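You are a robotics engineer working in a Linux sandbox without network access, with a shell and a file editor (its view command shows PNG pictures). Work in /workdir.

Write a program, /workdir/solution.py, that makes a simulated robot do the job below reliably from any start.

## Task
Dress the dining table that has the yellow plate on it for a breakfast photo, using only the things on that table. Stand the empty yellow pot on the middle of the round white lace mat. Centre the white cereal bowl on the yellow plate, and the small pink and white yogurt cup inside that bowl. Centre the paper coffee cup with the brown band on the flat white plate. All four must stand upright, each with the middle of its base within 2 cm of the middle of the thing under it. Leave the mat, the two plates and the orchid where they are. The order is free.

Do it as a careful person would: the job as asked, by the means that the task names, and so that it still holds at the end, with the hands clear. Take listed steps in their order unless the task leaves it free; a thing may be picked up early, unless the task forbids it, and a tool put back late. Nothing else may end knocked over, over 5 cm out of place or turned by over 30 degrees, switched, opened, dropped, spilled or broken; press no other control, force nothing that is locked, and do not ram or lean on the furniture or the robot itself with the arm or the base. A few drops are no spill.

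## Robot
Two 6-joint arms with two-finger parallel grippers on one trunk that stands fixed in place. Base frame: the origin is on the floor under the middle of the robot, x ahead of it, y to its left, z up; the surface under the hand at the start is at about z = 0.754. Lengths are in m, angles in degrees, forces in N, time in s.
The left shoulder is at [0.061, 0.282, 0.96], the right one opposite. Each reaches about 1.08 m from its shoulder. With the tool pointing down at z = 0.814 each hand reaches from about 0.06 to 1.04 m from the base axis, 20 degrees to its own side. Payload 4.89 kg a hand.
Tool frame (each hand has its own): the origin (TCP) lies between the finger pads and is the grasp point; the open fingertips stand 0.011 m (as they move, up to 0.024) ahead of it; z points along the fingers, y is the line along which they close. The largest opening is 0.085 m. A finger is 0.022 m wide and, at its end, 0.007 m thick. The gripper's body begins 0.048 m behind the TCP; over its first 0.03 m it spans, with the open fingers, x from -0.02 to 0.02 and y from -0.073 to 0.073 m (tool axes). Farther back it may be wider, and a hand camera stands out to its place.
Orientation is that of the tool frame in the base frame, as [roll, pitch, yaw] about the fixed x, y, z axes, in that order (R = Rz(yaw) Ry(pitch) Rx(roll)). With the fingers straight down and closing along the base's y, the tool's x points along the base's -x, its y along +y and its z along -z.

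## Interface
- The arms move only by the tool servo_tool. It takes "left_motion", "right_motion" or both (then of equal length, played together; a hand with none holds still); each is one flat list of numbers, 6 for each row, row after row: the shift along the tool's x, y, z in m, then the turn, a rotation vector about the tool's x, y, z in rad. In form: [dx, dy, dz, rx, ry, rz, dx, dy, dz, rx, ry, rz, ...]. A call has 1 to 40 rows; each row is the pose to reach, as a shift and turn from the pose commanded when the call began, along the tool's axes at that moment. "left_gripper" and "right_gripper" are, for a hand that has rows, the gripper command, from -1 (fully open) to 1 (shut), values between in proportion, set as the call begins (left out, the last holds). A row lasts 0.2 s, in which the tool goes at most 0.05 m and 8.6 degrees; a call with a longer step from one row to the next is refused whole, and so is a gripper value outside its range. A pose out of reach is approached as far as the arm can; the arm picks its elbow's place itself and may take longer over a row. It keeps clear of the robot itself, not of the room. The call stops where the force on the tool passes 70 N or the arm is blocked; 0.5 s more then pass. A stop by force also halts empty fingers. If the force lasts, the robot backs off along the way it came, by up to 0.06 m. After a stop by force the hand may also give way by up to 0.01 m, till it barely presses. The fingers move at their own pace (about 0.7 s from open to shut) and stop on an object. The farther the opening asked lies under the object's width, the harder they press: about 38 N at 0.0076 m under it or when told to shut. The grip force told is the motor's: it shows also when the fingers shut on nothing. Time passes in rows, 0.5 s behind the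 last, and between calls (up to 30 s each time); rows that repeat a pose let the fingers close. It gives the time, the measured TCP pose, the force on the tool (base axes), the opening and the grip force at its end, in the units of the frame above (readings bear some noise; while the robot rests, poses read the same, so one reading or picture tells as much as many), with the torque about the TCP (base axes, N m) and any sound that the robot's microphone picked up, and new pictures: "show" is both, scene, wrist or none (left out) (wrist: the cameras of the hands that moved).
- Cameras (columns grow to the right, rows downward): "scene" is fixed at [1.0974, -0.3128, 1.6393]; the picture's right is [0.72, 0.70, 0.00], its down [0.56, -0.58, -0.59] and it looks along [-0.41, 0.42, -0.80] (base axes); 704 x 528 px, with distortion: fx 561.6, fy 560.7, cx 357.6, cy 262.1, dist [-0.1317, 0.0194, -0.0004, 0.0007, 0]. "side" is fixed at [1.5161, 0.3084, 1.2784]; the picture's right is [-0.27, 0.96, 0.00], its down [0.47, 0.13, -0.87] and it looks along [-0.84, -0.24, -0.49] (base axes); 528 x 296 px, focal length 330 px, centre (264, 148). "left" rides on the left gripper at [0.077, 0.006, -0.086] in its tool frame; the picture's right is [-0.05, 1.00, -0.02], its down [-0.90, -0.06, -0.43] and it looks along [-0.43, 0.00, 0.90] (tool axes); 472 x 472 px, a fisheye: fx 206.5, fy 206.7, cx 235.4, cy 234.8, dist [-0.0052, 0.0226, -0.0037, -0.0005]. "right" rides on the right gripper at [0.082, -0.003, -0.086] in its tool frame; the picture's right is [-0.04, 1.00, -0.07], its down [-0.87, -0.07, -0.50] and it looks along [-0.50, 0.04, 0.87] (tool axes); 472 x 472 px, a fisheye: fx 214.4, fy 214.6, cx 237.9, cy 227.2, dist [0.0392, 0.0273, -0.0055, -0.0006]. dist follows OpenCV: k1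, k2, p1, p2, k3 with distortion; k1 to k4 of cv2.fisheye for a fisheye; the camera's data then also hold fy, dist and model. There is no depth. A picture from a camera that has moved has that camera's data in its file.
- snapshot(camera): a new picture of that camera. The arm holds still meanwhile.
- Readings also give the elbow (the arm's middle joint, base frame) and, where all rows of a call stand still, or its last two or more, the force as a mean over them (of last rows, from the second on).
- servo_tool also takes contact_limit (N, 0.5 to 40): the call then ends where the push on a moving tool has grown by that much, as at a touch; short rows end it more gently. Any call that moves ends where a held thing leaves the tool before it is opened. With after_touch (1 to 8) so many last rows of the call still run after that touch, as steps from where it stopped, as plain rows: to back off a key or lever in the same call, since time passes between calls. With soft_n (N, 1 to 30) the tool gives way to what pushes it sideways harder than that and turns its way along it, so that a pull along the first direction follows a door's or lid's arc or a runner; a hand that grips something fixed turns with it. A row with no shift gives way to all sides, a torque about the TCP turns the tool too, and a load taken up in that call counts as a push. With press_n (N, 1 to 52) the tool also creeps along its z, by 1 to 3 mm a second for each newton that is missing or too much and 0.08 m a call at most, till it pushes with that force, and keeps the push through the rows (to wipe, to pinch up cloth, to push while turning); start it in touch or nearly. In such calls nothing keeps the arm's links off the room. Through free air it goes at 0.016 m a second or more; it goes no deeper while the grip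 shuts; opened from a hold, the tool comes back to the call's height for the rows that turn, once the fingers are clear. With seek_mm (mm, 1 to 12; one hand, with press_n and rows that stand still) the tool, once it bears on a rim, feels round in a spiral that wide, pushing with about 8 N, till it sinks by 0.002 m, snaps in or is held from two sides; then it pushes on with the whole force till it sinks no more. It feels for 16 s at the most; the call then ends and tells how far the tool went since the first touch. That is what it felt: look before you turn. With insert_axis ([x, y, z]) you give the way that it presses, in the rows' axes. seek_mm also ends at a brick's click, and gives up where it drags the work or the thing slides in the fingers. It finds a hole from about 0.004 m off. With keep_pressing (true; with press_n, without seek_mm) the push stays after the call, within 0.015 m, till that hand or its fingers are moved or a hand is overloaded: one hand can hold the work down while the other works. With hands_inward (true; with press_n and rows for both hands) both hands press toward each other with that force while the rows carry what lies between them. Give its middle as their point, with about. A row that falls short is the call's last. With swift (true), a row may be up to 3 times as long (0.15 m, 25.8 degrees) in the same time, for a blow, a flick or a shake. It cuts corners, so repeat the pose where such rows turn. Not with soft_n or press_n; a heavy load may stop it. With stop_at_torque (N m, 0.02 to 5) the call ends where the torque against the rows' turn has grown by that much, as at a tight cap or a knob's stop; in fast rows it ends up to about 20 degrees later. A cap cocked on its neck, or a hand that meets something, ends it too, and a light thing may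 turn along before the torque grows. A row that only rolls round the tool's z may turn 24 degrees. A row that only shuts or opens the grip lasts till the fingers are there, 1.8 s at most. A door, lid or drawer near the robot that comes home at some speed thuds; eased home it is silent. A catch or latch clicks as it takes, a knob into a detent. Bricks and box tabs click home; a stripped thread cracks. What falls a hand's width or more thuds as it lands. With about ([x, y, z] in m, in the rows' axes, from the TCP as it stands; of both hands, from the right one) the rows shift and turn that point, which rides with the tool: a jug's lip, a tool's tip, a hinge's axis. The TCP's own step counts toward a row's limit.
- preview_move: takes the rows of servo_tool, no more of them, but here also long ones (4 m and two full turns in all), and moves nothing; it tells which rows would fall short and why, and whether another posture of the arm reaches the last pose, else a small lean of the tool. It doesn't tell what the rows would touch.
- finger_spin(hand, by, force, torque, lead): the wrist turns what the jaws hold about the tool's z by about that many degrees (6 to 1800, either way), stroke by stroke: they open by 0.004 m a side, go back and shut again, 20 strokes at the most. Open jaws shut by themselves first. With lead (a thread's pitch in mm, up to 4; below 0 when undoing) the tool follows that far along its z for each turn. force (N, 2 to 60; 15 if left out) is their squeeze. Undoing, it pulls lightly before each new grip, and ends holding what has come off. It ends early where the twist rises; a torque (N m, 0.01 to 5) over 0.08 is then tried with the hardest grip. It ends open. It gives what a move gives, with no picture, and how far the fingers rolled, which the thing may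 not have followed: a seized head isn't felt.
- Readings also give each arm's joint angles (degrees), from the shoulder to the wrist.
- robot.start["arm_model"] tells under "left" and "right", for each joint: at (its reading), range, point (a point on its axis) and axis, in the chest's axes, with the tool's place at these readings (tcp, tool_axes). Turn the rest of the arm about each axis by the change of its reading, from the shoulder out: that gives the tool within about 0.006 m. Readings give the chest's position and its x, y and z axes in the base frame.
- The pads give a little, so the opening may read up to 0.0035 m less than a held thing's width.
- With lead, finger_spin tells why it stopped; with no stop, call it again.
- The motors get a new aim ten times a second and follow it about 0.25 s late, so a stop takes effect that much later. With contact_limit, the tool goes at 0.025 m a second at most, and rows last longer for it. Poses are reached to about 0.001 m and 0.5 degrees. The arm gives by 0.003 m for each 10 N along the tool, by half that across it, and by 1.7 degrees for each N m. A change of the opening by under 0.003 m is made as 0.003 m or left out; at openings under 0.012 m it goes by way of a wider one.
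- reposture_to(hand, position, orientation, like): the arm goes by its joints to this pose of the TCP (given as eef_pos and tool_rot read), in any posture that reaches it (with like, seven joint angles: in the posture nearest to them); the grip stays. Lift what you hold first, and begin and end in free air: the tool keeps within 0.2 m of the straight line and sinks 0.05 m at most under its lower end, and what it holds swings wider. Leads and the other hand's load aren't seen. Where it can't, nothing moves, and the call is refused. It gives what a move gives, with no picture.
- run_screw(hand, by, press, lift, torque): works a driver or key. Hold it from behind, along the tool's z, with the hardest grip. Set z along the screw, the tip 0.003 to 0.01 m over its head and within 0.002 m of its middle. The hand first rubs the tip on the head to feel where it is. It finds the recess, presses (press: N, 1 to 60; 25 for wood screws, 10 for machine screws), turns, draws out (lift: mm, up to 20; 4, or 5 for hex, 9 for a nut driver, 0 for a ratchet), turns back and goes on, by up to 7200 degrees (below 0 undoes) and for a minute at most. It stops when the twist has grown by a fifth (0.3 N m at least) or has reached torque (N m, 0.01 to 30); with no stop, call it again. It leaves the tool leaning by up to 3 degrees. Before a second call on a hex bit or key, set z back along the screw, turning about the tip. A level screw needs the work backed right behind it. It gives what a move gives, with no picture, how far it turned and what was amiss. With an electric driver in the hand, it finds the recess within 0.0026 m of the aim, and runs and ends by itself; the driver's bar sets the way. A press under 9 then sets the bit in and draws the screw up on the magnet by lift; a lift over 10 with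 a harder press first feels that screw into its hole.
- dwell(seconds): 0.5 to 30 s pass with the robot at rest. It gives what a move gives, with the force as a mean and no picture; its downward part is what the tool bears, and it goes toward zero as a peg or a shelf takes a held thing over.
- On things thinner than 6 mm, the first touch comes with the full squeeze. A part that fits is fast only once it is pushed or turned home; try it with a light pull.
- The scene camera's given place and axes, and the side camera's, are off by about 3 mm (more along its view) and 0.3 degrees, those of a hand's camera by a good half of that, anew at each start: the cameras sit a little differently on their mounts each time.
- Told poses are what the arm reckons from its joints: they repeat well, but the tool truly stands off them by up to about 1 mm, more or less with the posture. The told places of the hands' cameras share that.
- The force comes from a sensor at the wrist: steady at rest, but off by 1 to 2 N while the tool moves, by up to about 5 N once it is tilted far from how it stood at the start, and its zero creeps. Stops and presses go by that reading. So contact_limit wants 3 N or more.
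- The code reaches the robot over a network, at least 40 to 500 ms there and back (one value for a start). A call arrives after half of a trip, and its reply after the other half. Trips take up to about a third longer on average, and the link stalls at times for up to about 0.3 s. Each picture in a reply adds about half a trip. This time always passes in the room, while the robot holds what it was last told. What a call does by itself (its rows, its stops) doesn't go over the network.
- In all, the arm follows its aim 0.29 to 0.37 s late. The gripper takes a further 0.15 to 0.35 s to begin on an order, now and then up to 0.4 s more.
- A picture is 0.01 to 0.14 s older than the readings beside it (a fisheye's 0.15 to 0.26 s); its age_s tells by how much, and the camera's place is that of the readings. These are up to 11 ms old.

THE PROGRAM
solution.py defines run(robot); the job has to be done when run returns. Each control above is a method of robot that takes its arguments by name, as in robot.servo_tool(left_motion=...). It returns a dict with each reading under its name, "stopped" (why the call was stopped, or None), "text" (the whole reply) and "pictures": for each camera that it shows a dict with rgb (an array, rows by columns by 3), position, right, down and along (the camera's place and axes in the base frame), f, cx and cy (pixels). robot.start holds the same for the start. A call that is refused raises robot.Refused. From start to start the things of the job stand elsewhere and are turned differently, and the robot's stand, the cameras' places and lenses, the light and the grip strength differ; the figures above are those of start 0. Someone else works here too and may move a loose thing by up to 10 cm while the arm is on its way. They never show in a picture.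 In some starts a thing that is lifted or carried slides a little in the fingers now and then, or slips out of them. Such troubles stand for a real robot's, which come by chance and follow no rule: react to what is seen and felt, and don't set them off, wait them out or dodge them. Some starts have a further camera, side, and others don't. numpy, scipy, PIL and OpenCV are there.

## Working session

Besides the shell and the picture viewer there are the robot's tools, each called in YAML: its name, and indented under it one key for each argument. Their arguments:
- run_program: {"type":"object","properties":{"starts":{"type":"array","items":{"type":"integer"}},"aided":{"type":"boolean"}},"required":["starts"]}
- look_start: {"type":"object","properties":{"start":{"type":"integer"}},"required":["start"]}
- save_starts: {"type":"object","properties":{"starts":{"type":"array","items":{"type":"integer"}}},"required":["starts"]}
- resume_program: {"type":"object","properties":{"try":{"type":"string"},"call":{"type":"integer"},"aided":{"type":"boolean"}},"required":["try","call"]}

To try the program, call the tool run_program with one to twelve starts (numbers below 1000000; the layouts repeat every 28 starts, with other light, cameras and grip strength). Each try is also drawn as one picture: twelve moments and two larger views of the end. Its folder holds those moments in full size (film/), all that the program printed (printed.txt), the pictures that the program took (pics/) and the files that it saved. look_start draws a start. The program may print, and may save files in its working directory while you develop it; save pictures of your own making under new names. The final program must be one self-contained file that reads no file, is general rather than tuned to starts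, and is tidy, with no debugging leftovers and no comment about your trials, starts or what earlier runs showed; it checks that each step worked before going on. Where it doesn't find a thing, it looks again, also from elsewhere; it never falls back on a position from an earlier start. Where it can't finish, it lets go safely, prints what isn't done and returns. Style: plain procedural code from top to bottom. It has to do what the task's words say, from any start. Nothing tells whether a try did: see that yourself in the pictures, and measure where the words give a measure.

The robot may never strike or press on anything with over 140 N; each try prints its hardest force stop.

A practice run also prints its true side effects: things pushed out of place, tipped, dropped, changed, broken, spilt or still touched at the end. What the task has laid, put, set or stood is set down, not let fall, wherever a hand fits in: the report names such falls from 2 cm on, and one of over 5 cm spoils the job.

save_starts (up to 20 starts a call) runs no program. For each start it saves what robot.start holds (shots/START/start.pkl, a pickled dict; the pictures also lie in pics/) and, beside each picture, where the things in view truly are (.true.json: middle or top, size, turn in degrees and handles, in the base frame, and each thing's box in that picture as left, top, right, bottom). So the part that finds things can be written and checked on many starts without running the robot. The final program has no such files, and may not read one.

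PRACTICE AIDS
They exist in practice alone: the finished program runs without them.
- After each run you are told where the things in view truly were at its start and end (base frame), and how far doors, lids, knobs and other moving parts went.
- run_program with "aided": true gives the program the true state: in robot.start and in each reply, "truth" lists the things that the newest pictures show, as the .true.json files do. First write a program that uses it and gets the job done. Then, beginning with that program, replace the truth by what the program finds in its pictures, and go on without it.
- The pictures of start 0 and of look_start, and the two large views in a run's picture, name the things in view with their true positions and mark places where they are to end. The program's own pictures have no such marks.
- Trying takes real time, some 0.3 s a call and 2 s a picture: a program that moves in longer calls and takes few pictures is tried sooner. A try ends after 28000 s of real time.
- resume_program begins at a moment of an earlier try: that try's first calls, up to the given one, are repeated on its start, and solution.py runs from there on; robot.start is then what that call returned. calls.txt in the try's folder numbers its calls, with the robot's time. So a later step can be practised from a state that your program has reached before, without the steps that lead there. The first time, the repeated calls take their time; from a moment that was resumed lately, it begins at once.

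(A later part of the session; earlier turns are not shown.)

run_program:
  starts: [143,144,145,146,147,148,149,150,151,152,153,154]

```text
start 143: the program ran to its end; ended at 281 s after 317 calls; force stops 0; side effects: none; picture: runs/058_start143/film.png
truly, at the start (base frame, m): short crock middle [0.769, -0.282, 0.816], turned -180.0 degrees; plastic lace doily middle [0.937, -0.136, 0.76], turned -180.0 degrees; cereal bowl middle [1.035, 0.119, 0.785], turned -180.0 degrees; waffle plate middle [0.792, 0.134, 0.768], turned -180.0 degrees; yogurt cup middle [0.916, 0.291, 0.791], turned -180.0 degrees; paper coffee cup middle [0.567, -0.263, 0.814], turned -180.0 degrees; breakfast plate middle [0.643, -0.054, 0.768], turned -180.0 degrees
truly, at the end (base frame, m): short crock middle [0.937, -0.138, 0.817], turned -175.0 degrees; plastic lace doily middle [0.937, -0.136, 0.76], turned -180.0 degrees; cereal bowl middle [0.792, 0.135, 0.789], turned 176.0 degrees; waffle plate middle [0.792, 0.133, 0.768], turned -180.0 degrees; yogurt cup middle [0.795, 0.134, 0.799], turned -180.0 degrees; paper coffee cup middle [0.644, -0.056, 0.818], turned -178.0 degrees; breakfast plate middle [0.643, -0.054, 0.768], turned -180.0 degrees
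The table is dressed.
bowl | sq True 0.0049 62.1 | yogurt | sq True 0.0651 2.4 | pot | cup | cpu 32

start 144: the program ran to its end; ended at 300 s after 314 calls; force stops 0; side effects: none; picture: runs/058_start144/film.png
truly, at the start (base frame, m): short crock middle [0.776, 0.331, 0.818], turned -138.0 degrees; plastic lace doily middle [0.804, 0.551, 0.763], turned -138.0 degrees; cereal bowl middle [0.707, 0.808, 0.787], turned -138.0 degrees; waffle plate middle [0.516, 0.656, 0.771], turned -138.0 degrees; yogurt cup middle [0.504, 0.855, 0.794], turned -138.0 degrees; paper coffee cup middle [0.614, 0.211, 0.817], turned -138.0 degrees; breakfast plate middle [0.531, 0.416, 0.771], turned -138.0 degrees
truly, at the end (base frame, m): short crock middle [0.805, 0.551, 0.819], turned -138.0 degrees; plastic lace doily middle [0.804, 0.551, 0.763], turned -138.0 degrees; cereal bowl middle [0.517, 0.657, 0.791], turned -142.0 degrees; waffle plate middle [0.516, 0.656, 0.77], turned -138.0 degrees; yogurt cup middle [0.516, 0.656, 0.801], turned -137.0 degrees; paper coffee cup middle [0.534, 0.415, 0.821], turned -138.0 degrees; breakfast plate middle [0.531, 0.416, 0.771], turned -138.0 degrees
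The table is dressed.
bowl | sq True 0.005 46.0 | yogurt | sq True 0.0657 6.0 | pot | cup | cpu 36

start 145: the program ran to its end; ended at 408 s after 316 calls; force stops 0; side effects: none; picture: runs/058_start145/film.png
truly, at the start (base frame, m): short crock middle [0.763, 0.275, 0.808], turned -137.0 degrees; plastic lace doily middle [0.788, 0.496, 0.748], turned -137.0 degrees; cereal bowl middle [0.688, 0.751, 0.772], turned -137.0 degrees; waffle plate middle [0.499, 0.596, 0.756], turned -137.0 degrees; yogurt cup middle [0.484, 0.796, 0.779], turned -137.0 degrees; paper coffee cup middle [0.602, 0.153, 0.802], turned -137.0 degrees; breakfast plate middle [0.517, 0.357, 0.756], turned -137.0 degrees
truly, at the end (base frame, m): short crock middle [0.786, 0.494, 0.809], turned -134.0 degrees; plastic lace doily middle [0.788, 0.496, 0.748], turned -137.0 degrees; cereal bowl middle [0.5, 0.597, 0.776], turned -136.0 degrees; waffle plate middle [0.499, 0.596, 0.756], turned -137.0 degrees; yogurt cup middle [0.5, 0.597, 0.786], turned -137.0 degrees; paper coffee cup middle [0.519, 0.355, 0.806], turned -144.0 degrees; breakfast plate middle [0.517, 0.357, 0.756], turned -137.0 degrees
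The table is dressed.
bowl | sq True 0.0028 35.3 | yogurt | look 21 yogurt moved [ 0.08  -0.008] | yogurt | sq True 0.0675 4.8 | pot | cup | cpu 41

start 146: the program ran to its end; ended at 426 s after 337 calls; force stops 0; side effects: none; picture: runs/058_start146/film.png
truly, at the start (base frame, m): short crock middle [0.753, -0.257, 0.816], turned -177.0 degrees; plastic lace doily middle [0.914, -0.104, 0.762], turned -177.0 degrees; cereal bowl middle [1.002, 0.155, 0.787], turned -177.0 degrees; waffle plate middle [0.758, 0.159, 0.77], turned -177.0 degrees; yogurt cup middle [0.875, 0.321, 0.793], turned -177.0 degrees; paper coffee cup middle [0.551, -0.247, 0.816], turned -177.0 degrees; breakfast plate middle [0.617, -0.036, 0.77], turned -177.0 degrees
truly, at the end (base frame, m): short crock middle [0.915, -0.104, 0.817], turned -174.0 degrees; plastic lace doily middle [0.914, -0.104, 0.762], turned -177.0 degrees; cereal bowl middle [0.757, 0.158, 0.791], turned 179.0 degrees; waffle plate middle [0.758, 0.158, 0.77], turned -177.0 degrees; yogurt cup middle [0.756, 0.156, 0.801], turned -179.0 degrees; paper coffee cup middle [0.617, -0.033, 0.82], turned -173.0 degrees; breakfast plate middle [0.617, -0.036, 0.77], turned -177.0 degrees
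The table is dressed.
bowl | sq True 0.003 53.6 | yogurt | sq True 0.0661 5.1 | pot | cup | look 48 cup moved [-0.085 -0.04 ] | cup | cpu 39

start 147: the program ran to its end; ended at 290 s after 307 calls; force stops 0; side effects: none; picture: runs/058_start147/film.png
truly, at the start (base frame, m): short crock middle [0.79, -0.284, 0.814], turned -180.0 degrees; plastic lace doily middle [0.958, -0.139, 0.76], turned -180.0 degrees; cereal bowl middle [1.057, 0.116, 0.784], turned -180.0 degrees; waffle plate middle [0.813, 0.131, 0.767], turned -180.0 degrees; yogurt cup middle [0.938, 0.288, 0.79], turned -180.0 degrees; paper coffee cup middle [0.588, -0.265, 0.814], turned -180.0 degrees; breakfast plate middle [0.664, -0.057, 0.767], turned -180.0 degrees
truly, at the end (base frame, m): short crock middle [0.959, -0.139, 0.815], turned 178.0 degrees; plastic lace doily middle [0.958, -0.139, 0.76], turned -180.0 degrees; cereal bowl middle [0.812, 0.132, 0.788], turned 176.0 degrees; waffle plate middle [0.813, 0.131, 0.767], turned -180.0 degrees; yogurt cup middle [0.812, 0.129, 0.798], turned -180.0 degrees; paper coffee cup middle [0.665, -0.058, 0.818], turned -179.0 degrees; breakfast plate middle [0.664, -0.057, 0.767], turned -180.0 degrees
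The table is dressed.
bowl | sq True 0.0052 42.9 | yogurt | sq True 0.0681 6.3 | pot | cup | cpu 33

start 148: the program ran to its end; ended at 330 s after 327 calls; force stops 0; side effects: none; picture: runs/058_start148/film.png
truly, at the start (base frame, m): short crock middle [0.804, -0.232, 0.819], turned -177.0 degrees; plastic lace doily middle [0.963, -0.078, 0.765], turned -177.0 degrees; cereal bowl middle [1.048, 0.183, 0.789], turned -177.0 degrees; waffle plate middle [0.804, 0.184, 0.772], turned -177.0 degrees; yogurt cup middle [0.92, 0.347, 0.796], turned -177.0 degrees; paper coffee cup middle [0.601, -0.223, 0.819], turned -177.0 degrees; breakfast plate middle [0.666, -0.012, 0.772], turned -177.0 degrees
truly, at the end (base frame, m): short crock middle [0.963, -0.078, 0.82], turned -177.0 degrees; plastic lace doily middle [0.964, -0.078, 0.765], turned -177.0 degrees; cereal bowl middle [0.808, 0.181, 0.793], turned 172.0 degrees; waffle plate middle [0.805, 0.184, 0.772], turned -177.0 degrees; yogurt cup middle [0.808, 0.178, 0.804], turned -178.0 degrees; paper coffee cup middle [0.665, -0.01, 0.823], turned -173.0 degrees; breakfast plate middle [0.666, -0.012, 0.772], turned -177.0 degrees
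The table is dressed.
bowl | sq True 0.0056 88.9 | yogurt | sq True 0.0664 2.0 | pot | cup | cpu 34

start 149: the program ran to its end; ended at 277 s after 314 calls; force stops 0; side effects: none; picture: runs/058_start149/film.png
truly, at the start (base frame, m): short crock middle [0.776, -0.156, 0.813], turned -174.0 degrees; plastic lace doily middle [0.926, 0.007, 0.758], turned -173.0 degrees; cereal bowl middle [0.996, 0.272, 0.782], turned -174.0 degrees; waffle plate middle [0.752, 0.259, 0.765], turned -174.0 degrees; yogurt cup middle [0.858, 0.429, 0.789], turned -174.0 degrees; paper coffee cup middle [0.573, -0.159, 0.812], turned -174.0 degrees; breakfast plate middle [0.625, 0.056, 0.765], turned -174.0 degrees
truly, at the end (base frame, m): short crock middle [0.926, 0.005, 0.814], turned -173.0 degrees; plastic lace doily middle [0.926, 0.007, 0.758], turned -173.0 degrees; cereal bowl middle [0.752, 0.258, 0.786], turned -169.0 degrees; waffle plate middle [0.752, 0.259, 0.765], turned -174.0 degrees; yogurt cup middle [0.753, 0.258, 0.796], turned -173.0 degrees; paper coffee cup middle [0.626, 0.055, 0.816], turned -175.0 degrees; breakfast plate middle [0.625, 0.056, 0.765], turned -174.0 degrees
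The table is dressed.
bowl | sq True 0.0026 26.9 | yogurt | look 20 yogurt moved [ 0.002 -0.051] | yogurt | sq True 0.0677 5.8 | pot | cup | cpu 37

start 150: the program ran to its end; ended at 358 s after 311 calls; force stops 0; side effects: none; picture: runs/058_start150/film.png
truly, at the start (base frame, m): short crock middle [0.829, -0.165, 0.816], turned -175.0 degrees; plastic lace doily middle [0.983, -0.005, 0.759], turned -175.0 degrees; cereal bowl middle [1.06, 0.258, 0.784], turned -175.0 degrees; waffle plate middle [0.816, 0.251, 0.767], turned -175.0 degrees; yogurt cup middle [0.926, 0.418, 0.79], turned -175.0 degrees; paper coffee cup middle [0.626, -0.163, 0.813], turned -175.0 degrees; breakfast plate middle [0.684, 0.051, 0.767], turned -175.0 degrees
truly, at the end (base frame, m): short crock middle [0.984, -0.004, 0.817], turned -173.0 degrees; plastic lace doily middle [0.983, -0.005, 0.759], turned -175.0 degrees; cereal bowl middle [0.816, 0.253, 0.788], turned -179.0 degrees; waffle plate middle [0.816, 0.251, 0.767], turned -175.0 degrees; yogurt cup middle [0.816, 0.253, 0.798], turned -177.0 degrees; paper coffee cup middle [0.685, 0.051, 0.817], turned -174.0 degrees; breakfast plate middle [0.684, 0.051, 0.767], turned -175.0 degrees
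The table is dressed.
bowl | sq True 0.0044 75.7 | yogurt | sq True 0.0671 2.7 | pot | cup | cpu 39

start 151: the program ran to its end; ended at 388 s after 343 calls; force stops 0; side effects: none; picture: runs/058_start151/film.png
truly, at the start (base frame, m): short crock middle [0.777, 0.286, 0.824], turned -142.0 degrees; plastic lace doily middle [0.819, 0.504, 0.764], turned -142.0 degrees; cereal bowl middle [0.74, 0.767, 0.788], turned -142.0 degrees; waffle plate middle [0.539, 0.628, 0.771], turned -142.0 degrees; yogurt cup middle [0.54, 0.828, 0.794], turned -142.0 degrees; paper coffee cup middle [0.606, 0.177, 0.817], turned -142.0 degrees; breakfast plate middle [0.538, 0.388, 0.771], turned -142.0 degrees
truly, at the end (base frame, m): short crock middle [0.819, 0.504, 0.825], turned -137.0 degrees; plastic lace doily middle [0.819, 0.504, 0.764], turned -142.0 degrees; cereal bowl middle [0.539, 0.627, 0.792], turned -149.0 degrees; waffle plate middle [0.539, 0.627, 0.771], turned -142.0 degrees; yogurt cup middle [0.54, 0.626, 0.802], turned -138.0 degrees; paper coffee cup middle [0.539, 0.388, 0.821], turned -152.0 degrees; breakfast plate middle [0.537, 0.388, 0.771], turned -142.0 degrees
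The table is dressed.
bowl | sq True 0.0032 28.1 | yogurt | sq True 0.0664 5.5 | pot | cup | SLID 50 cup [ -1.   3. -15.] [1. 1.] 0.58 | cup | SLID 57 cup [ 2. -2.  1.] [-0.  1.] 0.5 | SLID 59 cup [0. 0. 0.] [-0.  0.] 0.5 | SLID 65 cup [0. 0. 0.] [0. 0.] 0.49 | cpu 61

start 152: the program ran to its end; ended at 402 s after 306 calls; force stops 0; side effects: none; picture: runs/058_start152/film.png
truly, at the start (base frame, m): short crock middle [0.757, -0.311, 0.804], turned 179.0 degrees; plastic lace doily middle [0.928, -0.17, 0.749], turned 179.0 degrees; cereal bowl middle [1.034, 0.083, 0.774], turned 179.0 degrees; waffle plate middle [0.791, 0.104, 0.757], turned 179.0 degrees; yogurt cup middle [0.919, 0.257, 0.78], turned 179.0 degrees; paper coffee cup middle [0.556, -0.286, 0.803], turned 179.0 degrees; breakfast plate middle [0.637, -0.08, 0.757], turned 179.0 degrees
truly, at the end (base frame, m): short crock middle [0.93, -0.168, 0.805], turned 179.0 degrees; plastic lace doily middle [0.928, -0.17, 0.749], turned 179.0 degrees; cereal bowl middle [0.79, 0.102, 0.777], turned 174.0 degrees; waffle plate middle [0.791, 0.104, 0.757], turned 179.0 degrees; yogurt cup middle [0.79, 0.102, 0.788], turned 179.0 degrees; paper coffee cup middle [0.635, -0.082, 0.807], turned 179.0 degrees; breakfast plate middle [0.637, -0.08, 0.757], turned 179.0 degrees
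The table is dressed.
bowl | sq True 0.0043 18.6 | yogurt | sq True 0.0685 5.9 | pot | cup | cpu 33

start 153: the program ran to its end; ended at 392 s after 333 calls; force stops 0; side effects: none; picture: runs/058_start153/film.png
truly, at the start (base frame, m): short crock middle [0.763, 0.347, 0.825], turned -139.0 degrees; plastic lace doily middle [0.795, 0.567, 0.763], turned -139.0 degrees; cereal bowl middle [0.703, 0.825, 0.788], turned -139.0 degrees; waffle plate middle [0.509, 0.677, 0.771], turned -139.0 degrees; yogurt cup middle [0.501, 0.877, 0.794], turned -139.0 degrees; paper coffee cup middle [0.598, 0.23, 0.817], turned -139.0 degrees; breakfast plate middle [0.519, 0.437, 0.771], turned -139.0 degrees
truly, at the end (base frame, m): short crock middle [0.795, 0.566, 0.826], turned -136.0 degrees; plastic lace doily middle [0.795, 0.567, 0.763], turned -139.0 degrees; cereal bowl middle [0.509, 0.677, 0.792], turned -144.0 degrees; waffle plate middle [0.509, 0.677, 0.771], turned -139.0 degrees; yogurt cup middle [0.509, 0.676, 0.802], turned -139.0 degrees; paper coffee cup middle [0.519, 0.44, 0.821], turned -139.0 degrees; breakfast plate middle [0.519, 0.437, 0.771], turned -139.0 degrees
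The table is dressed.
bowl | sq True 0.0043 78.8 | yogurt | sq True 0.0663 3.3 | pot | look 30 pot moved [-0.074  0.008] | pot | cup | cpu 38

start 154: the program ran to its end; ended at 339 s after 348 calls; force stops 0; side effects: none; picture: runs/058_start154/film.png
truly, at the start (base frame, m): short crock middle [0.806, 0.275, 0.817], turned -139.0 degrees; plastic lace doily middle [0.838, 0.495, 0.763], turned -139.0 degrees; cereal bowl middle [0.746, 0.753, 0.787], turned -139.0 degrees; waffle plate middle [0.552, 0.605, 0.77], turned -139.0 degrees; yogurt cup middle [0.544, 0.805, 0.794], turned -139.0 degrees; paper coffee cup middle [0.64, 0.158, 0.817], turned -139.0 degrees; breakfast plate middle [0.562, 0.365, 0.77], turned -139.0 degrees
truly, at the end (base frame, m): short crock middle [0.839, 0.497, 0.818], turned -138.0 degrees; plastic lace doily middle [0.838, 0.495, 0.763], turned -139.0 degrees; cereal bowl middle [0.551, 0.607, 0.791], turned -141.0 degrees; waffle plate middle [0.552, 0.605, 0.77], turned -139.0 degrees; yogurt cup middle [0.55, 0.605, 0.801], turned -128.0 degrees; paper coffee cup middle [0.561, 0.367, 0.821], turned -138.0 degrees; breakfast plate middle [0.562, 0.365, 0.77], turned -139.0 degrees
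The yogurt slipped out of the fingers.
The table is dressed.
bowl | sq True 0.0052 29.4 | yogurt | sq True 0.0662 5.7 | t 129.6 move failed stopped in row 7 (left hand): the held thing left the tool; the commanded pose is now the measured one | SLID 24 yogurt [  1.   3. -30.] [-1. -1.] 0.81 | yogurt | sq True 0.0673 8.6 | pot | cup | cpu 43
```

```bash
cd /workdir && ls dev && cat dev/build.sh && wc -l dev/p*.py && cat dev/p0_head.py dev/p1_see.py
```

```text
build.sh
clean.py
common.py
m_scene.png
m_side.png
mont.py
noside.py
p0_head.py
p1_see.py
p2_arm.py
p3_do.py
p7_slip.py
p8_resume.py
p9_debug.py
show.py
t_col.py
t_conf.py
t_find.py
t_plan.py
t_reach.py
t_shape.py
v.png
x.sh
x1.py
x2.py
x3.py
x4.py
x5.py
x6.py
x_base.py
cd /workdir; cat dev/p0_head.py dev/p1_see.py dev/p2_arm.py dev/p3_do.py > dev/clean.py; cat dev/clean.py "$@" > solution.py; python3 -c "import solution"; rm -rf __pycache__
   54 dev/p0_head.py
  244 dev/p1_see.py
   45 dev/p2_arm.py
  547 dev/p3_do.py
   19 dev/p7_slip.py
   17 dev/p8_resume.py
   67 dev/p9_debug.py
  993 total
"""Dress the breakfast table: bowl on the yellow plate, yogurt in the bowl, pot on the mat, cup on the white plate.

Every thing is a round shape whose outline is fitted to the edges in the pictures of all cameras.
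Open things are pinched by the rim, the yogurt is taken gently round its top, and all are set down by touch.
"""
import itertools

import cv2
import numpy as np
from scipy.spatial.transform import Rotation

UP = np.array([0.0, 0.0, 1.0])
DOWN = np.diag([-1.0, 1.0, -1.0])  # the tool's axes with the fingers straight down

# What goes on what, in the order of work.
JOBS = {"bowl": "yellow plate", "yogurt": "bowl", "pot": "mat", "cup": "white plate"}

# Usual sizes (m), refined from the pictures. floor: height of the surface that bears another thing.
# wall: radius at the foot and at the top, as shares of the rim's. lip: share of that radius where the colour is read.
# band: its colour, and its ends as shares of the height. tint: how far the rim shows by colour, not by whiteness.
# rough: how far the outline strays from the model. vary: share by which the size may differ.
SHAPES = {
    "yellow plate": dict(colour="yellow", tint=0.55, radius=0.105, height=0.014, floor=0.004, rough=0.001, vary=0.02),
    "white plate": dict(colour="white", radius=0.105, height=0.014, floor=0.004, rough=0.001, vary=0.02),
    "mat": dict(colour="white", radius=0.1245, height=0.001, floor=0.001, rough=0.0025, vary=0.02),
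    "bowl": dict(colour="white", radius=0.075, height=0.048, floor=0.004, rough=0.001, vary=0.02),
    "pot": dict(colour="yellow", tint=1.0, radius=0.048, height=0.115, wall=(0.84, 0.93), rough=0.001, vary=0.05),
    "cup": dict(colour="white", radius=0.0445, height=0.108, wall=(0.63, 0.97), band=("brown", 0.2, 0.745),
                lip=0.95, rough=0.001, vary=0.02),
    "yogurt": dict(colour="white", radius=0.035, height=0.061, wall=(0.74, 0.93), band=("pink", 0.16, 0.81),
                   rough=0.001, vary=0.02),
}

HANDS = ("left", "right")
OPEN = 0.085
# Balls (x, y, z, radius in the tool frame) that cover the palm, the flange, the hand camera and the box opposite it.
GRIPPER_BODY = [[0, 0, -0.09, 0.041], [0, 0, -0.135, 0.043], [0, 0, -0.185, 0.045],
                [0.088, 0, -0.1, 0.028], [-0.046, 0, -0.093, 0.028]]

# lean: slant of the pinched wall (degrees). tips: further slants that gain reach, and tip the thing as it is pinched.
# out: the grasp point's share of the rim's radius. depth: its way under the rim. slack: the slide that a hold can bear.
# stride: the way carried between two looks.
GRIPS = {
    "bowl": dict(lean=32, tips=(0, 14, 28), out=0.87, depth=0.008, slack=0.014, opening=0.035, stride=0.02),
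    "pot": dict(lean=10, tips=(0,), out=0.88, depth=0.008, slack=0.014, opening=0.035, stride=0.02),
    "cup": dict(lean=8, tips=(0,), out=0.89, depth=0.010, slack=0.014, opening=0.035, stride=0.02),
    "yogurt": dict(lean=0, tips=(0,), out=0.0, depth=0.012, slack=0.005, opening=OPEN, stride=0.07),
}
SHORT_FALL = 0.04  # m, height up to which a thing may be carried in a doubtful hold
STRONG_JAWS = 55.0  # N, full grip force from which the jaws can crush the yogurt
SEEN = 0.5  # confidence from which a thing counts as seen
CENTRED = 0.012  # m, leaves room for the cameras' error within the 2 cm asked
UPRIGHT = np.radians(8)
TOPPLED = np.radians(40)


# ---------------------------------------------------------------- pictures

def ramp(values, zero, one):
    return np.clip((values - zero) / (one - zero), 0, 1)


def make_view(camera, picture, balls, aim):
    """A picture with its colour maps and edge maps.

    balls are the parts of the robot that may hide things; aim is the known error of the camera's mounting (px).
    """
    rgb = cv2.GaussianBlur(picture["rgb"].astype(np.float32), (0, 0), 0.7)
    hue, saturation, high = cv2.split(cv2.cvtColor(rgb, cv2.COLOR_RGB2HSV))
    low = rgb.min(axis=2)
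    yellowness = (rgb[..., :2].min(axis=2) - rgb[..., 2]) / (high + 1)
    colours = {"white": ramp(low, 90, 140) * ramp(yellowness, 0.24, 0.08) * ramp(saturation, 0.4, 0.25),
               "yellow": ramp(yellowness / (1 + (255 - high) / 100), 0.03, 0.16) * ramp(np.abs(hue - 57), 32, 22),
               "brown": ramp(saturation, 0.15, 0.35) * ramp(np.abs(hue - 24), 24, 16),
               "pink": ramp(saturation, 0.15, 0.35) * ramp(np.abs((hue + 195) % 360 - 180), 35, 20)}
    slopes = [cv2.Sobel(layer, cv2.CV_32F, 1 - k, k, scale=1 / 8) for layer in (low, high - 1.2 * low) for k in (0, 1)]
    position = np.array(picture["position"], float)
    balls = balls[np.linalg.norm(balls[:, :3] - position, axis=1) > balls[:, 3] + 0.03]
    return dict(picture, camera=camera, position=position, colours=colours, slopes=np.dstack(slopes), balls=balls,
                aim=aim, axes=np.array([picture["right"], picture["down"], picture["along"]], float))


def project(view, points):
    """Pixels of base-frame points, and whether they lie in the picture."""
    local = (points - view["position"]) @ view["axes"].T
    aside = np.hypot(local[..., 0], local[..., 1]) + 1e-9
    rows, columns = view["rgb"].shape[:2]
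    k = np.zeros(5) if view.get("dist") is None else view["dist"]
    if view.get("model") == "fisheye":
        t = np.arctan2(aside, local[..., 2])
        bent = t * np.polyval([k[3], k[2], k[1], k[0], 1], t * t)
        inside = (t < 1.4) & (bent * view["f"] < 0.48 * max(rows, columns))
    else:
        t = np.minimum(aside / np.maximum(local[..., 2], 1e-6), 1.5)
        bent = t * np.polyval([k[4], k[1], k[0], 1], t * t)
        inside = t < 1.5
    u = view["cx"] + view["aim"][0] + view["f"] * local[..., 0] * bent / aside
    v = view["cy"] + view["aim"][1] + view.get("fy", view["f"]) * local[..., 1] * bent / aside
    return np.stack([u, v], axis=-1), inside & (u > 2) & (u < columns - 3) & (v > 2) & (v < rows - 3)


def sample(image, pixels):
    """The image's values at a two-dimensional array of pixels."""
    return cv2.remap(image, pixels.astype(np.float32), None, cv2.INTER_LINEAR)


# ---------------------------------------------------------------- shape models
# A model is a vector: the foot's x, y, z; rim radius; height; tilt about x and y.

def new_model(name, foot):
    return np.r_[foot, SHAPES[name]["radius"], SHAPES[name]["height"], 0.0, 0.0]


def model_axes(model):
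    return Rotation.from_rotvec([model[5], model[6], 0]).as_matrix()


def leaning(model):
    return np.linalg.norm(model[5:])


def model_points(model, marks):
    """Base-frame points of marks, which are rows of (angle, share of the radius, share of the height)."""
    angle, out, up = marks[:, :3].T
    radius = model[3] * out
    return model[:3] + np.c_[radius * np.cos(angle), radius * np.sin(angle), model[4] * up] @ model_axes(model).T


def mark_rows(*columns):
    return np.stack(np.broadcast_arrays(*columns), axis=1).astype(float)


def outline(name, model, eye):
    """Marks on the edges that face the eye, and marks on surfaces with the colour that they should show.

    An edge's row goes on with a small step along it (angle, radius, height), which has the thing's colour on its
    left as seen from the eye, and with its tint: 0 if the edge shows by whiteness, 1 if by colour.
    """
    shape = SHAPES[name]
    around = np.linspace(0, 2 * np.pi, 48 if "wall" in shape else 72, endpoint=False)
    edges = [mark_rows(around, 1, 1, 0.01, 0, 0, shape.get("tint", 0))]
    patches = [(shape["colour"], mark_rows(around[::2], shape.get("lip", 0.9), 1))]
    if "wall" in shape:
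        foot, flare = shape["wall"][0], shape["wall"][1] - shape["wall"][0]
        x, y, z = (eye - model[:3]) @ model_axes(model)
        facing = np.arctan2(y, x)
        span = np.arccos(np.clip(model[3] * (foot + flare * z / model[4]) / np.hypot(x, y), -1, 1))
        if z - model[4] < 0.25 * np.hypot(x, y):  # the top shows too little to tell its colour
            patches = []
        if z < model[4]:  # only the rim's near side shows, from below
            edges = [mark_rows(around[np.cos(around - facing) > np.cos(span)], 1, 1, -0.01, 0, 0, shape.get("tint", 0))]
        if span > 0.7:
            front = facing + np.linspace(-0.8, 0.8, 14) * span
            colour, lower, upper = shape.get("band", (shape["colour"], 0.0, 0.9))
            up = np.linspace(lower + 0.08, upper - 0.08, 8)
            for way in (1, -1):
                edges.append(mark_rows(facing + way * span, foot + flare * up, up, 0, way * flare * 0.01, way * 0.01, 1))
            if "band" in shape:
                edges.append(mark_rows(front, foot + flare * lower, lower, -0.01, 0, 0, 0))
                edges.append(mark_rows(front, foot + flare * upper, upper, 0.01, 0, 0, 0))
            else:
                edges.append(mark_rows(front, foot, 0.01, 0.01, 0, 0, 1))
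            up = np.resize(up[[1, 3, 6]], len(front))
            patches.append((colour, mark_rows(front, foot + flare * up, up)))
    return np.vstack(edges), patches


def behind_disc(eye, points, model, up, radius):
    """Whether the sight lines to points pass through a disc on a model's axis, at a share of its height."""
    axis = model_axes(model)[:, 2]
    middle = model[:3] + axis * model[4] * up
    share = (middle - eye) @ axis / ((points - eye) @ axis - 1e-12)
    return (share > 0) & (share < 0.999) & (np.linalg.norm(eye + share[:, None] * (points - eye) - middle, axis=1) < radius)


def in_sight(view, points, model, others):
    """Which points of a model are in the picture and hidden neither by its own top, other things nor the robot.

    A thing that stands inside another shows through that one's mouth.
    """
    eye = view["position"]
    clear = project(view, points)[1] & ~behind_disc(eye, points, model, 1, model[3] + 0.002)
    for other in others:
        if np.linalg.norm(model[:2] - other[:2]) < other[3] - model[3]:
            clear &= behind_disc(eye, points, other, 1, other[3] - 0.006) | ~behind_disc(eye, points, other, 1, np.inf)
            continue
        for up in np.linspace(1, 0.1, 1 + int(other[4] / 0.02)):
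            clear &= ~behind_disc(eye, points, other, up, other[3] * (0.7 + 0.3 * up) + 0.003)
    rays, balls = points - eye, view["balls"][:, :3] - eye
    share = np.clip(rays @ balls.T / (rays ** 2).sum(axis=1, keepdims=True), 0, 1)
    gaps = np.linalg.norm(share[..., None] * rays[:, None] - balls, axis=2) - view["balls"][:, 3]
    return clear & (gaps > 0).all(axis=1)


def match_edges(view, shift, name, model, others, reach):
    """Seek the picture's edges within reach (m) of the model's outline, which the camera's own error shifts (px).

    Gives for each outline point its miss (px), whether it found an edge, whether it lies white on white, its normal
    and how it moves with the model's numbers, and then the pixels per metre; or None if too little is in sight.
    """
    marks = outline(name, model, view["position"])[0]
    marks = marks[in_sight(view, model_points(model, marks), model, others)]
    if len(marks) < 15:
        return None
    points = model_points(model, marks)
    pixels = project(view, points)[0]
    along = project(view, model_points(model, marks[:, :3] + marks[:, 3:6]))[0] - pixels
    along /= np.linalg.norm(along, axis=1, keepdims=True) + 1e-12
    normal = np.c_[along[:, 1], -along[:, 0]]
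    scale = view["f"] / np.linalg.norm(points - view["position"], axis=1).mean()
    width = max(2.0, reach * scale)
    steps = np.arange(-1.5 * width, 1.5 * width + 0.25, 0.25)
    slopes = sample(view["slopes"], (pixels + shift)[:, None] + steps[:, None] * normal[:, None])
    slopes = slopes[..., :2] + marks[:, 6, None, None] * (slopes[..., 2:] - slopes[..., :2])
    strength = (slopes * normal[:, None]).sum(axis=2) - np.abs((slopes * along[:, None]).sum(axis=2))
    inner = strength[:, 1:-1]
    peaks = (inner >= strength[:, :-2]) & (inner > strength[:, 2:]) & (inner > 7)
    votes = peaks * np.sqrt(np.abs(inner)) * np.exp(-0.5 * (steps[1:-1] / width) ** 2)
    moves = [((project(view, model_points(model + 1e-4 * unit, marks))[0] - pixels) * normal).sum(axis=1) / 1e-4
             for unit in np.eye(len(model))]
    blank = sample(view["colours"]["white"], (pixels + shift + 2 * normal * [[[1]], [[-1]]])).min(axis=0) > 0.5
    return steps[1:-1][votes.argmax(axis=1)], peaks.any(axis=1), blank, normal, np.array(moves).T, scale


def colour_match(view, shift, name, model, others):
    """How well (0 to 1) the model's surfaces show their colours."""
    match = 1.0
    for colour, marks in outline(name, model, view["position"])[1]:
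        points = model_points(model, marks)
        points = points[in_sight(view, points, model, others)]
        if len(points) > 5:
            shown = sample(view["colours"][colour], (project(view, points)[0] + shift)[None])
            match = min(match, np.percentile(shown, 65))
    return match


def fit_model(views, name, guess, spread, others):
    """Fit a model to the edges in all views, keeping within about spread of the guess.

    Gives the model and, for each view that has it in sight, (view, outline points, share confirmed, camera's shift).
    """
    count = len(guess)
    model, shifts, support = guess.copy(), np.zeros((len(views), 2)), []
    for reach in (0.014, 0.012, 0.009, 0.006, 0.004, 0.004, 0.003, 0.003):
        stiffness = np.r_[1 / spread ** 2, np.ones(shifts.size)]
        rows, misses, support = [np.zeros((0, len(stiffness)))], [np.zeros(0)], []
        for k, view in enumerate(views):
            match = match_edges(view, shifts[k], name, model, others, reach)
            if match is None:
                continue
            miss, found, blank, normal, moves, scale = match
            own = slice(count + 2 * k, count + 2 * k + 2)
            mounting = np.hypot(0.003 * scale, np.radians(0.3) * view["f"])
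            stiffness[own] = (mounting * (0.6 if view["camera"] in ("left", "right") else 1.0)) ** -2
            noise = np.hypot(0.6, SHAPES[name]["rough"] * scale)
            weight = found / (2 * noise) / np.hypot(1, miss / max(noise, 0.3 * reach * scale)) ** 2
            block = np.zeros((len(miss), len(stiffness)))
            block[:, :count], block[:, own] = moves, normal
            rows.append(block * weight[:, None])
            misses.append(miss * weight)
            confirmed = found & (np.abs(miss) < 1.8 * noise)
            excused = 0.7 * np.sum(blank & ~confirmed) if "band" in SHAPES[name] else 0
            support.append((k, len(miss) - excused, confirmed.sum()))
        rows, misses = np.vstack(rows), np.concatenate(misses)
        pull = stiffness * np.r_[guess - model, -shifts.ravel()]
        step = np.linalg.solve(rows.T @ rows + np.diag(stiffness), rows.T @ misses + pull)
        model, shifts = model + step[:count], shifts + step[count:].reshape(-1, 2)
    return model, [(views[k], points, confirmed / points * colour_match(views[k], shifts[k], name, model, others), shifts[k])
                   for k, points, confirmed in support]


def confidence(support):
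    """The share of the outline in sight that the pictures confirm; a short stretch of outline counts for less."""
    return sum(points * share for _, points, share, _ in support) / (10 + sum(points for _, points, _, _ in support))


def likely_places(views, name, level):
    """Places on the table where the views show a rim of the thing's size and colour, and its band."""
    shape, cell = SHAPES[name], 0.005
    grid = np.stack(np.meshgrid(np.arange(0.2, 1.4, cell), np.arange(-1.2, 1.2, cell), [level]), axis=-1)[:, :, 0]
    span = np.arange(-30, 31) * cell
    beyond = np.hypot(*np.meshgrid(span, span)) - shape["radius"]
    outside = (beyond > 0) & (beyond < 0.015)
    signs = [(shape["colour"], 1.0, (beyond < 0) & (beyond > -0.015))]
    if "band" in shape:
        signs.append((shape["band"][0], 0.5, beyond < 0))
    score = np.zeros(grid.shape[:2])
    for colour, up, inside in signs:
        kernel = inside / inside.sum() - outside / outside.sum()
        for view in views:
            pixels, shown = project(view, grid + UP * shape["height"] * up)
            from_above = sample(view["colours"][colour], pixels) * shown
            score += np.maximum(cv2.filter2D(from_above, -1, kernel), 0) ** 1.5
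    places = []
    for _ in range(5):
        places.append(grid[np.unravel_index(score.argmax(), score.shape)])
        score[np.linalg.norm(grid - places[-1], axis=2) < 0.03] = -1
    return places
```

```bash
cd /workdir && cat dev/p2_arm.py
```

```text
# ---------------------------------------------------------------- the arms' build
# A pose is a pair: the TCP's place and the tool's axes as the columns of a matrix.

def arm_sizes(start, hand):
    """The arm's base and link lengths, from the robot's own model."""
    model = start["arm_model"][hand]
    point, axis = np.array(model["point"]), np.array(model["axis"])
    across = axis[1] / np.linalg.norm(axis[1])
    return dict(base=start["chest position"] + point[0],
                upper=np.linalg.norm(np.cross(point[3] - point[1], across)),
                fore=np.linalg.norm(np.cross(point[4] - point[3], across)),
                aside=(point[6] - point[0]) @ across,
                wrist=abs((point[6] - point[5]) @ axis[5]),
                tool=abs((model["tcp"] - point[5]) @ axis[6]))


def posture(arm, pose, opening):
    """The arm at a pose: its stretch (1 is straight), the last joint's roll (degrees) and balls that cover it."""
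    place, axes = pose
    wrist = place - arm["tool"] * axes[:, 2]
    x, y = (wrist - arm["base"])[:2]
    heading = np.arctan2(y, x) - np.arcsin(np.clip(arm["aside"] / np.hypot(x, y), -1, 1))
    ahead, across = np.array([np.cos(heading), np.sin(heading), 0]), np.array([-np.sin(heading), np.cos(heading), 0])
    link = np.cross(axes[:, 2], across)
    link /= np.linalg.norm(link)
    roll = np.degrees(np.arctan2(link @ axes[:, 1], -link @ axes[:, 0]))
    knuckle = wrist - arm["wrist"] * link
    cuff = knuckle - arm["aside"] * across
    out, up = (cuff - arm["base"]) @ ahead, (cuff - arm["base"])[2]
    span = np.hypot(out, up)
    cosine = (arm["upper"] ** 2 + span ** 2 - arm["fore"] ** 2) / (2 * arm["upper"] * span)
    rise = np.arctan2(up, out) + np.arccos(np.clip(cosine, -1, 1))
    elbow = arm["base"] + arm["upper"] * (np.cos(rise) * ahead + np.sin(rise) * UP)
    half, tip = opening / 2, 0.024 - 0.013 * (opening / OPEN) ** 2
    finger = np.array([[0, half + 0.004, tip - 0.009, 0.013], [0, half + 0.005, tip - 0.027, 0.014],
                       [0, half + 0.012, tip - 0.05, 0.022], [0, 0.6 * half + 0.025, tip - 0.072, 0.026],
                       [0, 0.048, -0.075, 0.027]])
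    gripper = np.vstack([finger, finger * [1, -1, 1, 1], GRIPPER_BODY])
    links = [(wrist, knuckle, 3, 0.052), (knuckle, cuff, 3, 0.052), (cuff, elbow, 9, 0.055),
             (elbow + arm["aside"] * across, arm["base"] + arm["aside"] * across, 8, 0.065)]
    balls = [np.c_[place + gripper[:, :3] @ axes.T, gripper[:, 3]]]
    balls += [np.linspace(np.r_[first, radius], np.r_[last, radius], count) for first, last, count, radius in links]
    return span / (arm["upper"] + arm["fore"]), roll, np.vstack(balls)
```

```bash
cd /workdir && sed -n 1,280p dev/p3_do.py
```

```text
def tool_pose(state, hand):
    now = state["now"]
    return np.array(now[hand + "_eef_pos"]), Rotation.from_euler("xyz", now[hand + "_tool_rot"], degrees=True).as_matrix()


def robot_balls(state):
    return np.vstack([posture(state["arms"][hand], tool_pose(state, hand), state["now"][hand + "_opening"])[2]
                      for hand in HANDS])


def wrist_roll(state, hand, pose):
    return posture(state["arms"][hand], pose, OPEN)[1]


def shifted(pose, shift):
    return pose[0] + shift, pose[1]


def rolled(pose, degrees):
    return pose[0], pose[1] @ Rotation.from_euler("z", degrees, degrees=True).as_matrix()


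def between(first, last, share):
    turn = Rotation.from_matrix(first[1].T @ last[1]).as_rotvec()
    return first[0] + share * (last[0] - first[0]), first[1] @ Rotation.from_rotvec(share * turn).as_matrix()


def carried(model, before, after):
    """A held thing's model once the tool has gone from one pose to another."""
    swing = after[1] @ before[1].T
    axis = swing @ model_axes(model)[:, 2]
    tilt = np.cross(UP, axis) / np.sinc(np.arccos(np.clip(axis[2], -0.999, 1)) / np.pi)
    return np.r_[after[0] + swing @ (model[:3] - before[0]), model[3:5], tilt[:2]]


# ---------------------------------------------------------------- keeping track of the things

def make_views(state, pictures):
    return [make_view(camera, picture, robot_balls(state), np.median(state["aims"].get(camera) or [[0, 0]], axis=0))
            for camera, picture in pictures.items()]


def look(state, hands):
    """New views from the fixed cameras and from those of some hands."""
    cameras = list(state["aims"]) + list(hands)
    return make_views(state, {camera: state["robot"].snapshot(camera=camera)["pictures"][camera] for camera in cameras})


def other_models(state, *names):
    return [model for name, model in state["things"].items() if name not in names]


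def fit_standing(state, views, name, place):
    """Fit a thing that stands near a place, on the table or on whatever lies there."""
    shape = SHAPES[name]
    level, doubt, tilt = state["table"], state["table doubt"], 0.002
    for under, model in state["things"].items():
        away = np.linalg.norm(model[:2] - place[:2])
        if name in JOBS and under != name and "floor" in SHAPES[under] and away < model[3] + 0.7 * shape["radius"]:
            level = max(level, model[2] + SHAPES[under]["floor"])
            if away > 0.2 * model[3]:
                doubt, tilt = 0.006, 0.15
    spread = np.r_[0.03, 0.03, doubt, shape["radius"] * shape["vary"], shape["height"] * shape["vary"], tilt, tilt]
    return fit_model(views, name, new_model(name, np.r_[place[:2], level]), spread, other_models(state, name))


def fit_lying(state, views, name, place, heading):
    """Fit a thing that lies on its side near a place, with its top toward a heading (rad)."""
    shape, way = SHAPES[name], np.array([np.cos(heading), np.sin(heading)])
    foot = np.r_[place[:2] - way * shape["height"] / 2, state["table"] + shape["radius"] * shape["wall"][0]]
    guess = np.r_[new_model(name, foot)[:5], -1.4 * way[1], 1.4 * way[0]]
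    spread = np.array([0.03, 0.03, 0.008, 0.0007, 0.002, 0.3, 0.3])
    return fit_model(views, name, guess, spread, other_models(state, name))


def fit_held(state, views, hand, name):
    """Fit a thing in the fingers: as it last sat in them or, if that fits badly, slid down or swung about them."""
    pose = tool_pose(state, hand)
    slides = [shifted(pose, -way * UP) for way in (0, 0.015, 0.03)]
    swings = Rotation.from_euler("xy", [(12, 0), (-12, 0), (0, 15), (0, -15)], degrees=True).as_matrix()
    spread = np.array([0.01, 0.01, 0.01, 0.0002, 0.0005, 0.12, 0.12])
    fits = []
    for seat in slides + [(pose[0], pose[1] @ swing) for swing in swings]:
        fits.append(fit_model(views, name, carried(state["things"][name], pose, seat), spread, other_models(state, name)))
        if confidence(fits[0][1]) > 0.7:
            break
    return max(fits, key=lambda fit: confidence(fit[1]) + 0.05 * (fit is fits[0]))


def learn_aims(state, support):
    """Where a hand's camera saw a thing well, note how far the fixed cameras were off."""
    good = [(view, shift) for view, points, share, shift in support if points > 40 and share > 0.8]
    if any(view["camera"] in HANDS for view, _ in good):
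        for view, shift in good:
            if view["camera"] not in HANDS:
                state["aims"][view["camera"]].append(view["aim"] + shift)


def credit(state, name, fit):
    """The confidence in a fit, less what it loses for lying farther from the last sighting than things get moved."""
    model, support = fit
    jump = 0 if name in state["lost"] else np.linalg.norm(model[:2] - state["things"].get(name, model)[:2])
    return confidence(support) - 0.15 * ramp(jump, 0.01, 0.025) - 0.4 * ramp(jump, 0.12, 0.3)


def update(state, views, names=tuple(SHAPES)):
    """Find things in the views, where they were or else anywhere, and note which of them are not seen."""
    for name in names:
        last = state["things"].get(name)
        fits = [] if last is None else [fit_standing(state, views, name, last)]
        if last is None or credit(state, name, fits[0]) < 0.75:
            places = likely_places(views, name, state["table"])
            fits += [fit_standing(state, views, name, place) for place in places]
            if "wall" in SHAPES[name] and last is not None and (name in state["lost"] or leaning(last) > TOPPLED):
                places.append(model_points(last, np.array([[0, 0, 0.5]]))[0])
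                fits += [fit_lying(state, views, name, place, heading)
                         for place in places for heading in np.radians(range(0, 360, 30))]
        model, support = max(fits, key=lambda fit: credit(state, name, fit))
        state["seen"][name] = credit(state, name, (model, support)) >= SEEN
        if state["seen"][name]:
            state["things"][name] = model
            learn_aims(state, support)


def survey(state, views):
    """Find all things, and the table's height from their feet."""
    update(state, views)
    update(state, views)
    if len(state["things"]) >= 3:
        state["table"] = np.median([model[2] for model in state["things"].values()])
        state["table doubt"] = 0.002


def off_centre(state, name):
    return np.linalg.norm(state["things"][name][:2] - state["things"][JOBS[name]][:2])


def in_place(state, name):
    """Whether a thing is seen to stand upright on the middle of its base."""
    seen = state["seen"][name] and state["seen"][JOBS[name]]
    return seen and off_centre(state, name) < CENTRED and leaning(state["things"][name]) < UPRIGHT


# ---------------------------------------------------------------- planning

def clearance(balls, models):
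    """The least gap between balls and the models, taken as solid cylinders."""
    gaps = [np.ones(len(balls))]
    for model in models:
        x, y, z = ((balls[:, :3] - model[:3]) @ model_axes(model)).T
        gaps.append(np.hypot(np.maximum(np.hypot(x, y) - model[3], 0), z - np.clip(z, 0, model[4])))
    return (np.min(gaps, axis=0) - balls[:, 3]).min()


def way_in(state, pose):
    """The poses by which the hand comes to a thing and leaves it: one above all things, one just off the thing."""
    near = shifted(pose, -0.06 * pose[1][:, 2])
    return shifted(near, UP * max(0.04, state["table"] + 0.2 - near[0][2])), near


def strain(state, hand, name, pose):
    """How awkward it is to take or leave a thing at a pose; infinite where it is out of reach or too tight."""
    worst = 0.0
    for step in (pose,) + way_in(state, pose):
        stretch, roll, balls = posture(state["arms"][hand], step, GRIPS[name]["opening"])
        if not 0.38 < stretch < 0.998 or abs(roll) > 160 or step[1][2, 2] > -0.4:
            return np.inf
        gap = clearance(balls, other_models(state, name, JOBS[name]))
        if gap < 0.0 or (balls[:, 2] - balls[:, 3]).min() < state["table"] - 0.004:
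            return np.inf
        reach = 2 * ramp(stretch, 0.9, 1.0) ** 2 + 8 * ramp(stretch, 0.98, 1.0) + ramp(stretch, 0.55, 0.38) ** 2
        worst = max(worst, reach + 3 * ramp(gap, 0.035, 0.0) ** 2 + 0.3 * (roll / 160) ** 2)
    return worst


def grasp_pose(name, model, around, pitch, flip, tip=0):
    """The tool's pose on a thing: at an angle around its rim, and pitched about the line on which the fingers close."""
    grip = GRIPS[name]
    along_wall = Rotation.from_euler("ZYZ", [around, 180 + grip["lean"] + tip, 90], degrees=True)
    axes = (along_wall * Rotation.from_euler("YZ", [pitch, flip], degrees=True)).as_matrix()
    mark = np.array([[np.radians(around), grip["out"], 1 - grip["depth"] / model[4]]])
    return model_points(model, mark)[0], model_axes(model) @ axes


def plan_release(state, hand, name, pose):
    """The easiest tool pose that stands a thing, held at pose, upright on the middle of its base. Gives cost and pose."""
    model = state["things"][name]
    goal = state["things"][JOBS[name]][:3] + UP * SHAPES[JOBS[name]]["floor"]
    best = (np.inf, None)
    for turn in range(-105, 106, 15):
        swing = Rotation.from_euler("z", turn, degrees=True).as_matrix() @ model_axes(model).T
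        release = (goal + swing @ (pose[0] - model[:3]), swing @ pose[1])
        cost = strain(state, hand, name, release) + abs(turn) / 200
        if cost < best[0] and abs(wrist_roll(state, hand, release) - wrist_roll(state, hand, pose)) < 140:
            best = (cost, release)
    return best


def plan_grasp(state, name):
    """The hand and the grasp (around, pitch, flip, tip) that suit both ends of the way best, or None."""
    model, options = state["things"][name], []
    for hand in HANDS:
        for grasp in itertools.product(range(0, 360, 15), range(-50, 51, 10), (0, 180), GRIPS[name]["tips"]):
            cost = strain(state, hand, name, grasp_pose(name, model, *grasp)) + (grasp[1] / 40) ** 2 + grasp[3] / 10
            cost += sum(abs((grasp[0] - around + 180) % 360 - 180) < 25 for around in state["missed"][name])
            options.append((cost, hand, grasp))
    least, best = np.inf, None
    for cost, hand, grasp in sorted(options):
        if cost >= least:
            break
        cost += plan_release(state, hand, name, grasp_pose(name, model, *grasp[:3]))[0]
        if cost < least:
            least, best = cost, (hand, grasp)
    return best


def carry_height(state, hand, name, goal):
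    """The lowest TCP height at which the arm and what it holds pass clear of everything on the way to above a pose."""
    pose = tool_pose(state, hand)
    around = np.linspace(0, 2 * np.pi, 16, endpoint=False)
    hull = np.vstack([mark_rows(around, 0.85, 0), mark_rows(around, 1, 1)])
    height = pose[0][2] - state["things"][name][2] + state["table"]
    for share in np.linspace(0, 1, 6):
        place, axes = between(pose, goal, share)
        while height < state["table"] + 0.3:
            step = (np.r_[place[:2], height], axes)
            load = np.c_[model_points(carried(state["things"][name], pose, step), hull), np.zeros(len(hull))]
            balls = np.vstack([load, posture(state["arms"][hand], step, state["now"][hand + "_opening"])[2]])
            if min(clearance(balls, other_models(state, name)), load[:, 2].min() - state["table"]) > 0.015:
                break
            height += 0.002
    return height


# ---------------------------------------------------------------- moving

def servo(state, hand, rows, **options):
    state["now"] = state["robot"].servo_tool(**{hand + "_motion": rows.ravel().tolist()}, **options)
    if state["now"].get("heard"):
        print(f"Something may have come to harm; the microphone heard: {state['now']['heard']}.")


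def move(state, hand, goal, speed=0.2, **options):
    """Take the tool straight to a pose, easing in and out. Tells whether it got there without a stop."""
    pose = tool_pose(state, hand)
    shift, turn = (goal[0] - pose[0]) @ pose[1], Rotation.from_matrix(pose[1].T @ goal[1]).as_rotvec()
    count = 2 + int(1.5 * max(np.linalg.norm(shift), 0.3 * np.linalg.norm(turn)) / (0.2 * speed))
    if count > 39:
        return move(state, hand, between(pose, goal, 0.5), speed, **options) and move(state, hand, goal, speed, **options)
    share = np.r_[np.arange(1, count + 1) / count, 1]
    servo(state, hand, np.outer(share ** 2 * (3 - 2 * share), np.r_[shift, turn]), **options)
    return not state["now"]["stopped"] and np.linalg.norm(tool_pose(state, hand)[0] - goal[0]) < 0.01


def set_fingers(state, hand, opening):
    servo(state, hand, np.zeros((3, 6)), **{hand + "_gripper": float(1 - 2 * min(opening, OPEN) / OPEN)})


def travel(state, hand, goal):
    """Take the empty hand to a pose above all things, turning the wrist the way that its joint allows."""
    pose = tool_pose(state, hand)
    if pose[0][2] < state["table"] + 0.18:
        move(state, hand, shifted(pose, UP * (state["table"] + 0.2 - pose[0][2])), 0.12)
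        pose = tool_pose(state, hand)
    first, last = wrist_roll(state, hand, pose), wrist_roll(state, hand, goal)
    if abs(first - last) > 90:
        middle = between(rolled(pose, (last - first) / 2), rolled(goal, (first - last) / 2), 0.5)
        move(state, hand, middle)
    return move(state, hand, goal)


def park(state, hand):
    """Take a hand to its own side, out of the other's way."""
    base = state["arms"][hand]["base"]
    place = np.array([base[0] + 0.42, 1.15 * base[1], state["table"] + 0.33])
    if np.linalg.norm(tool_pose(state, hand)[0] - place) > 0.02:
        travel(state, hand, (place, DOWN))
```

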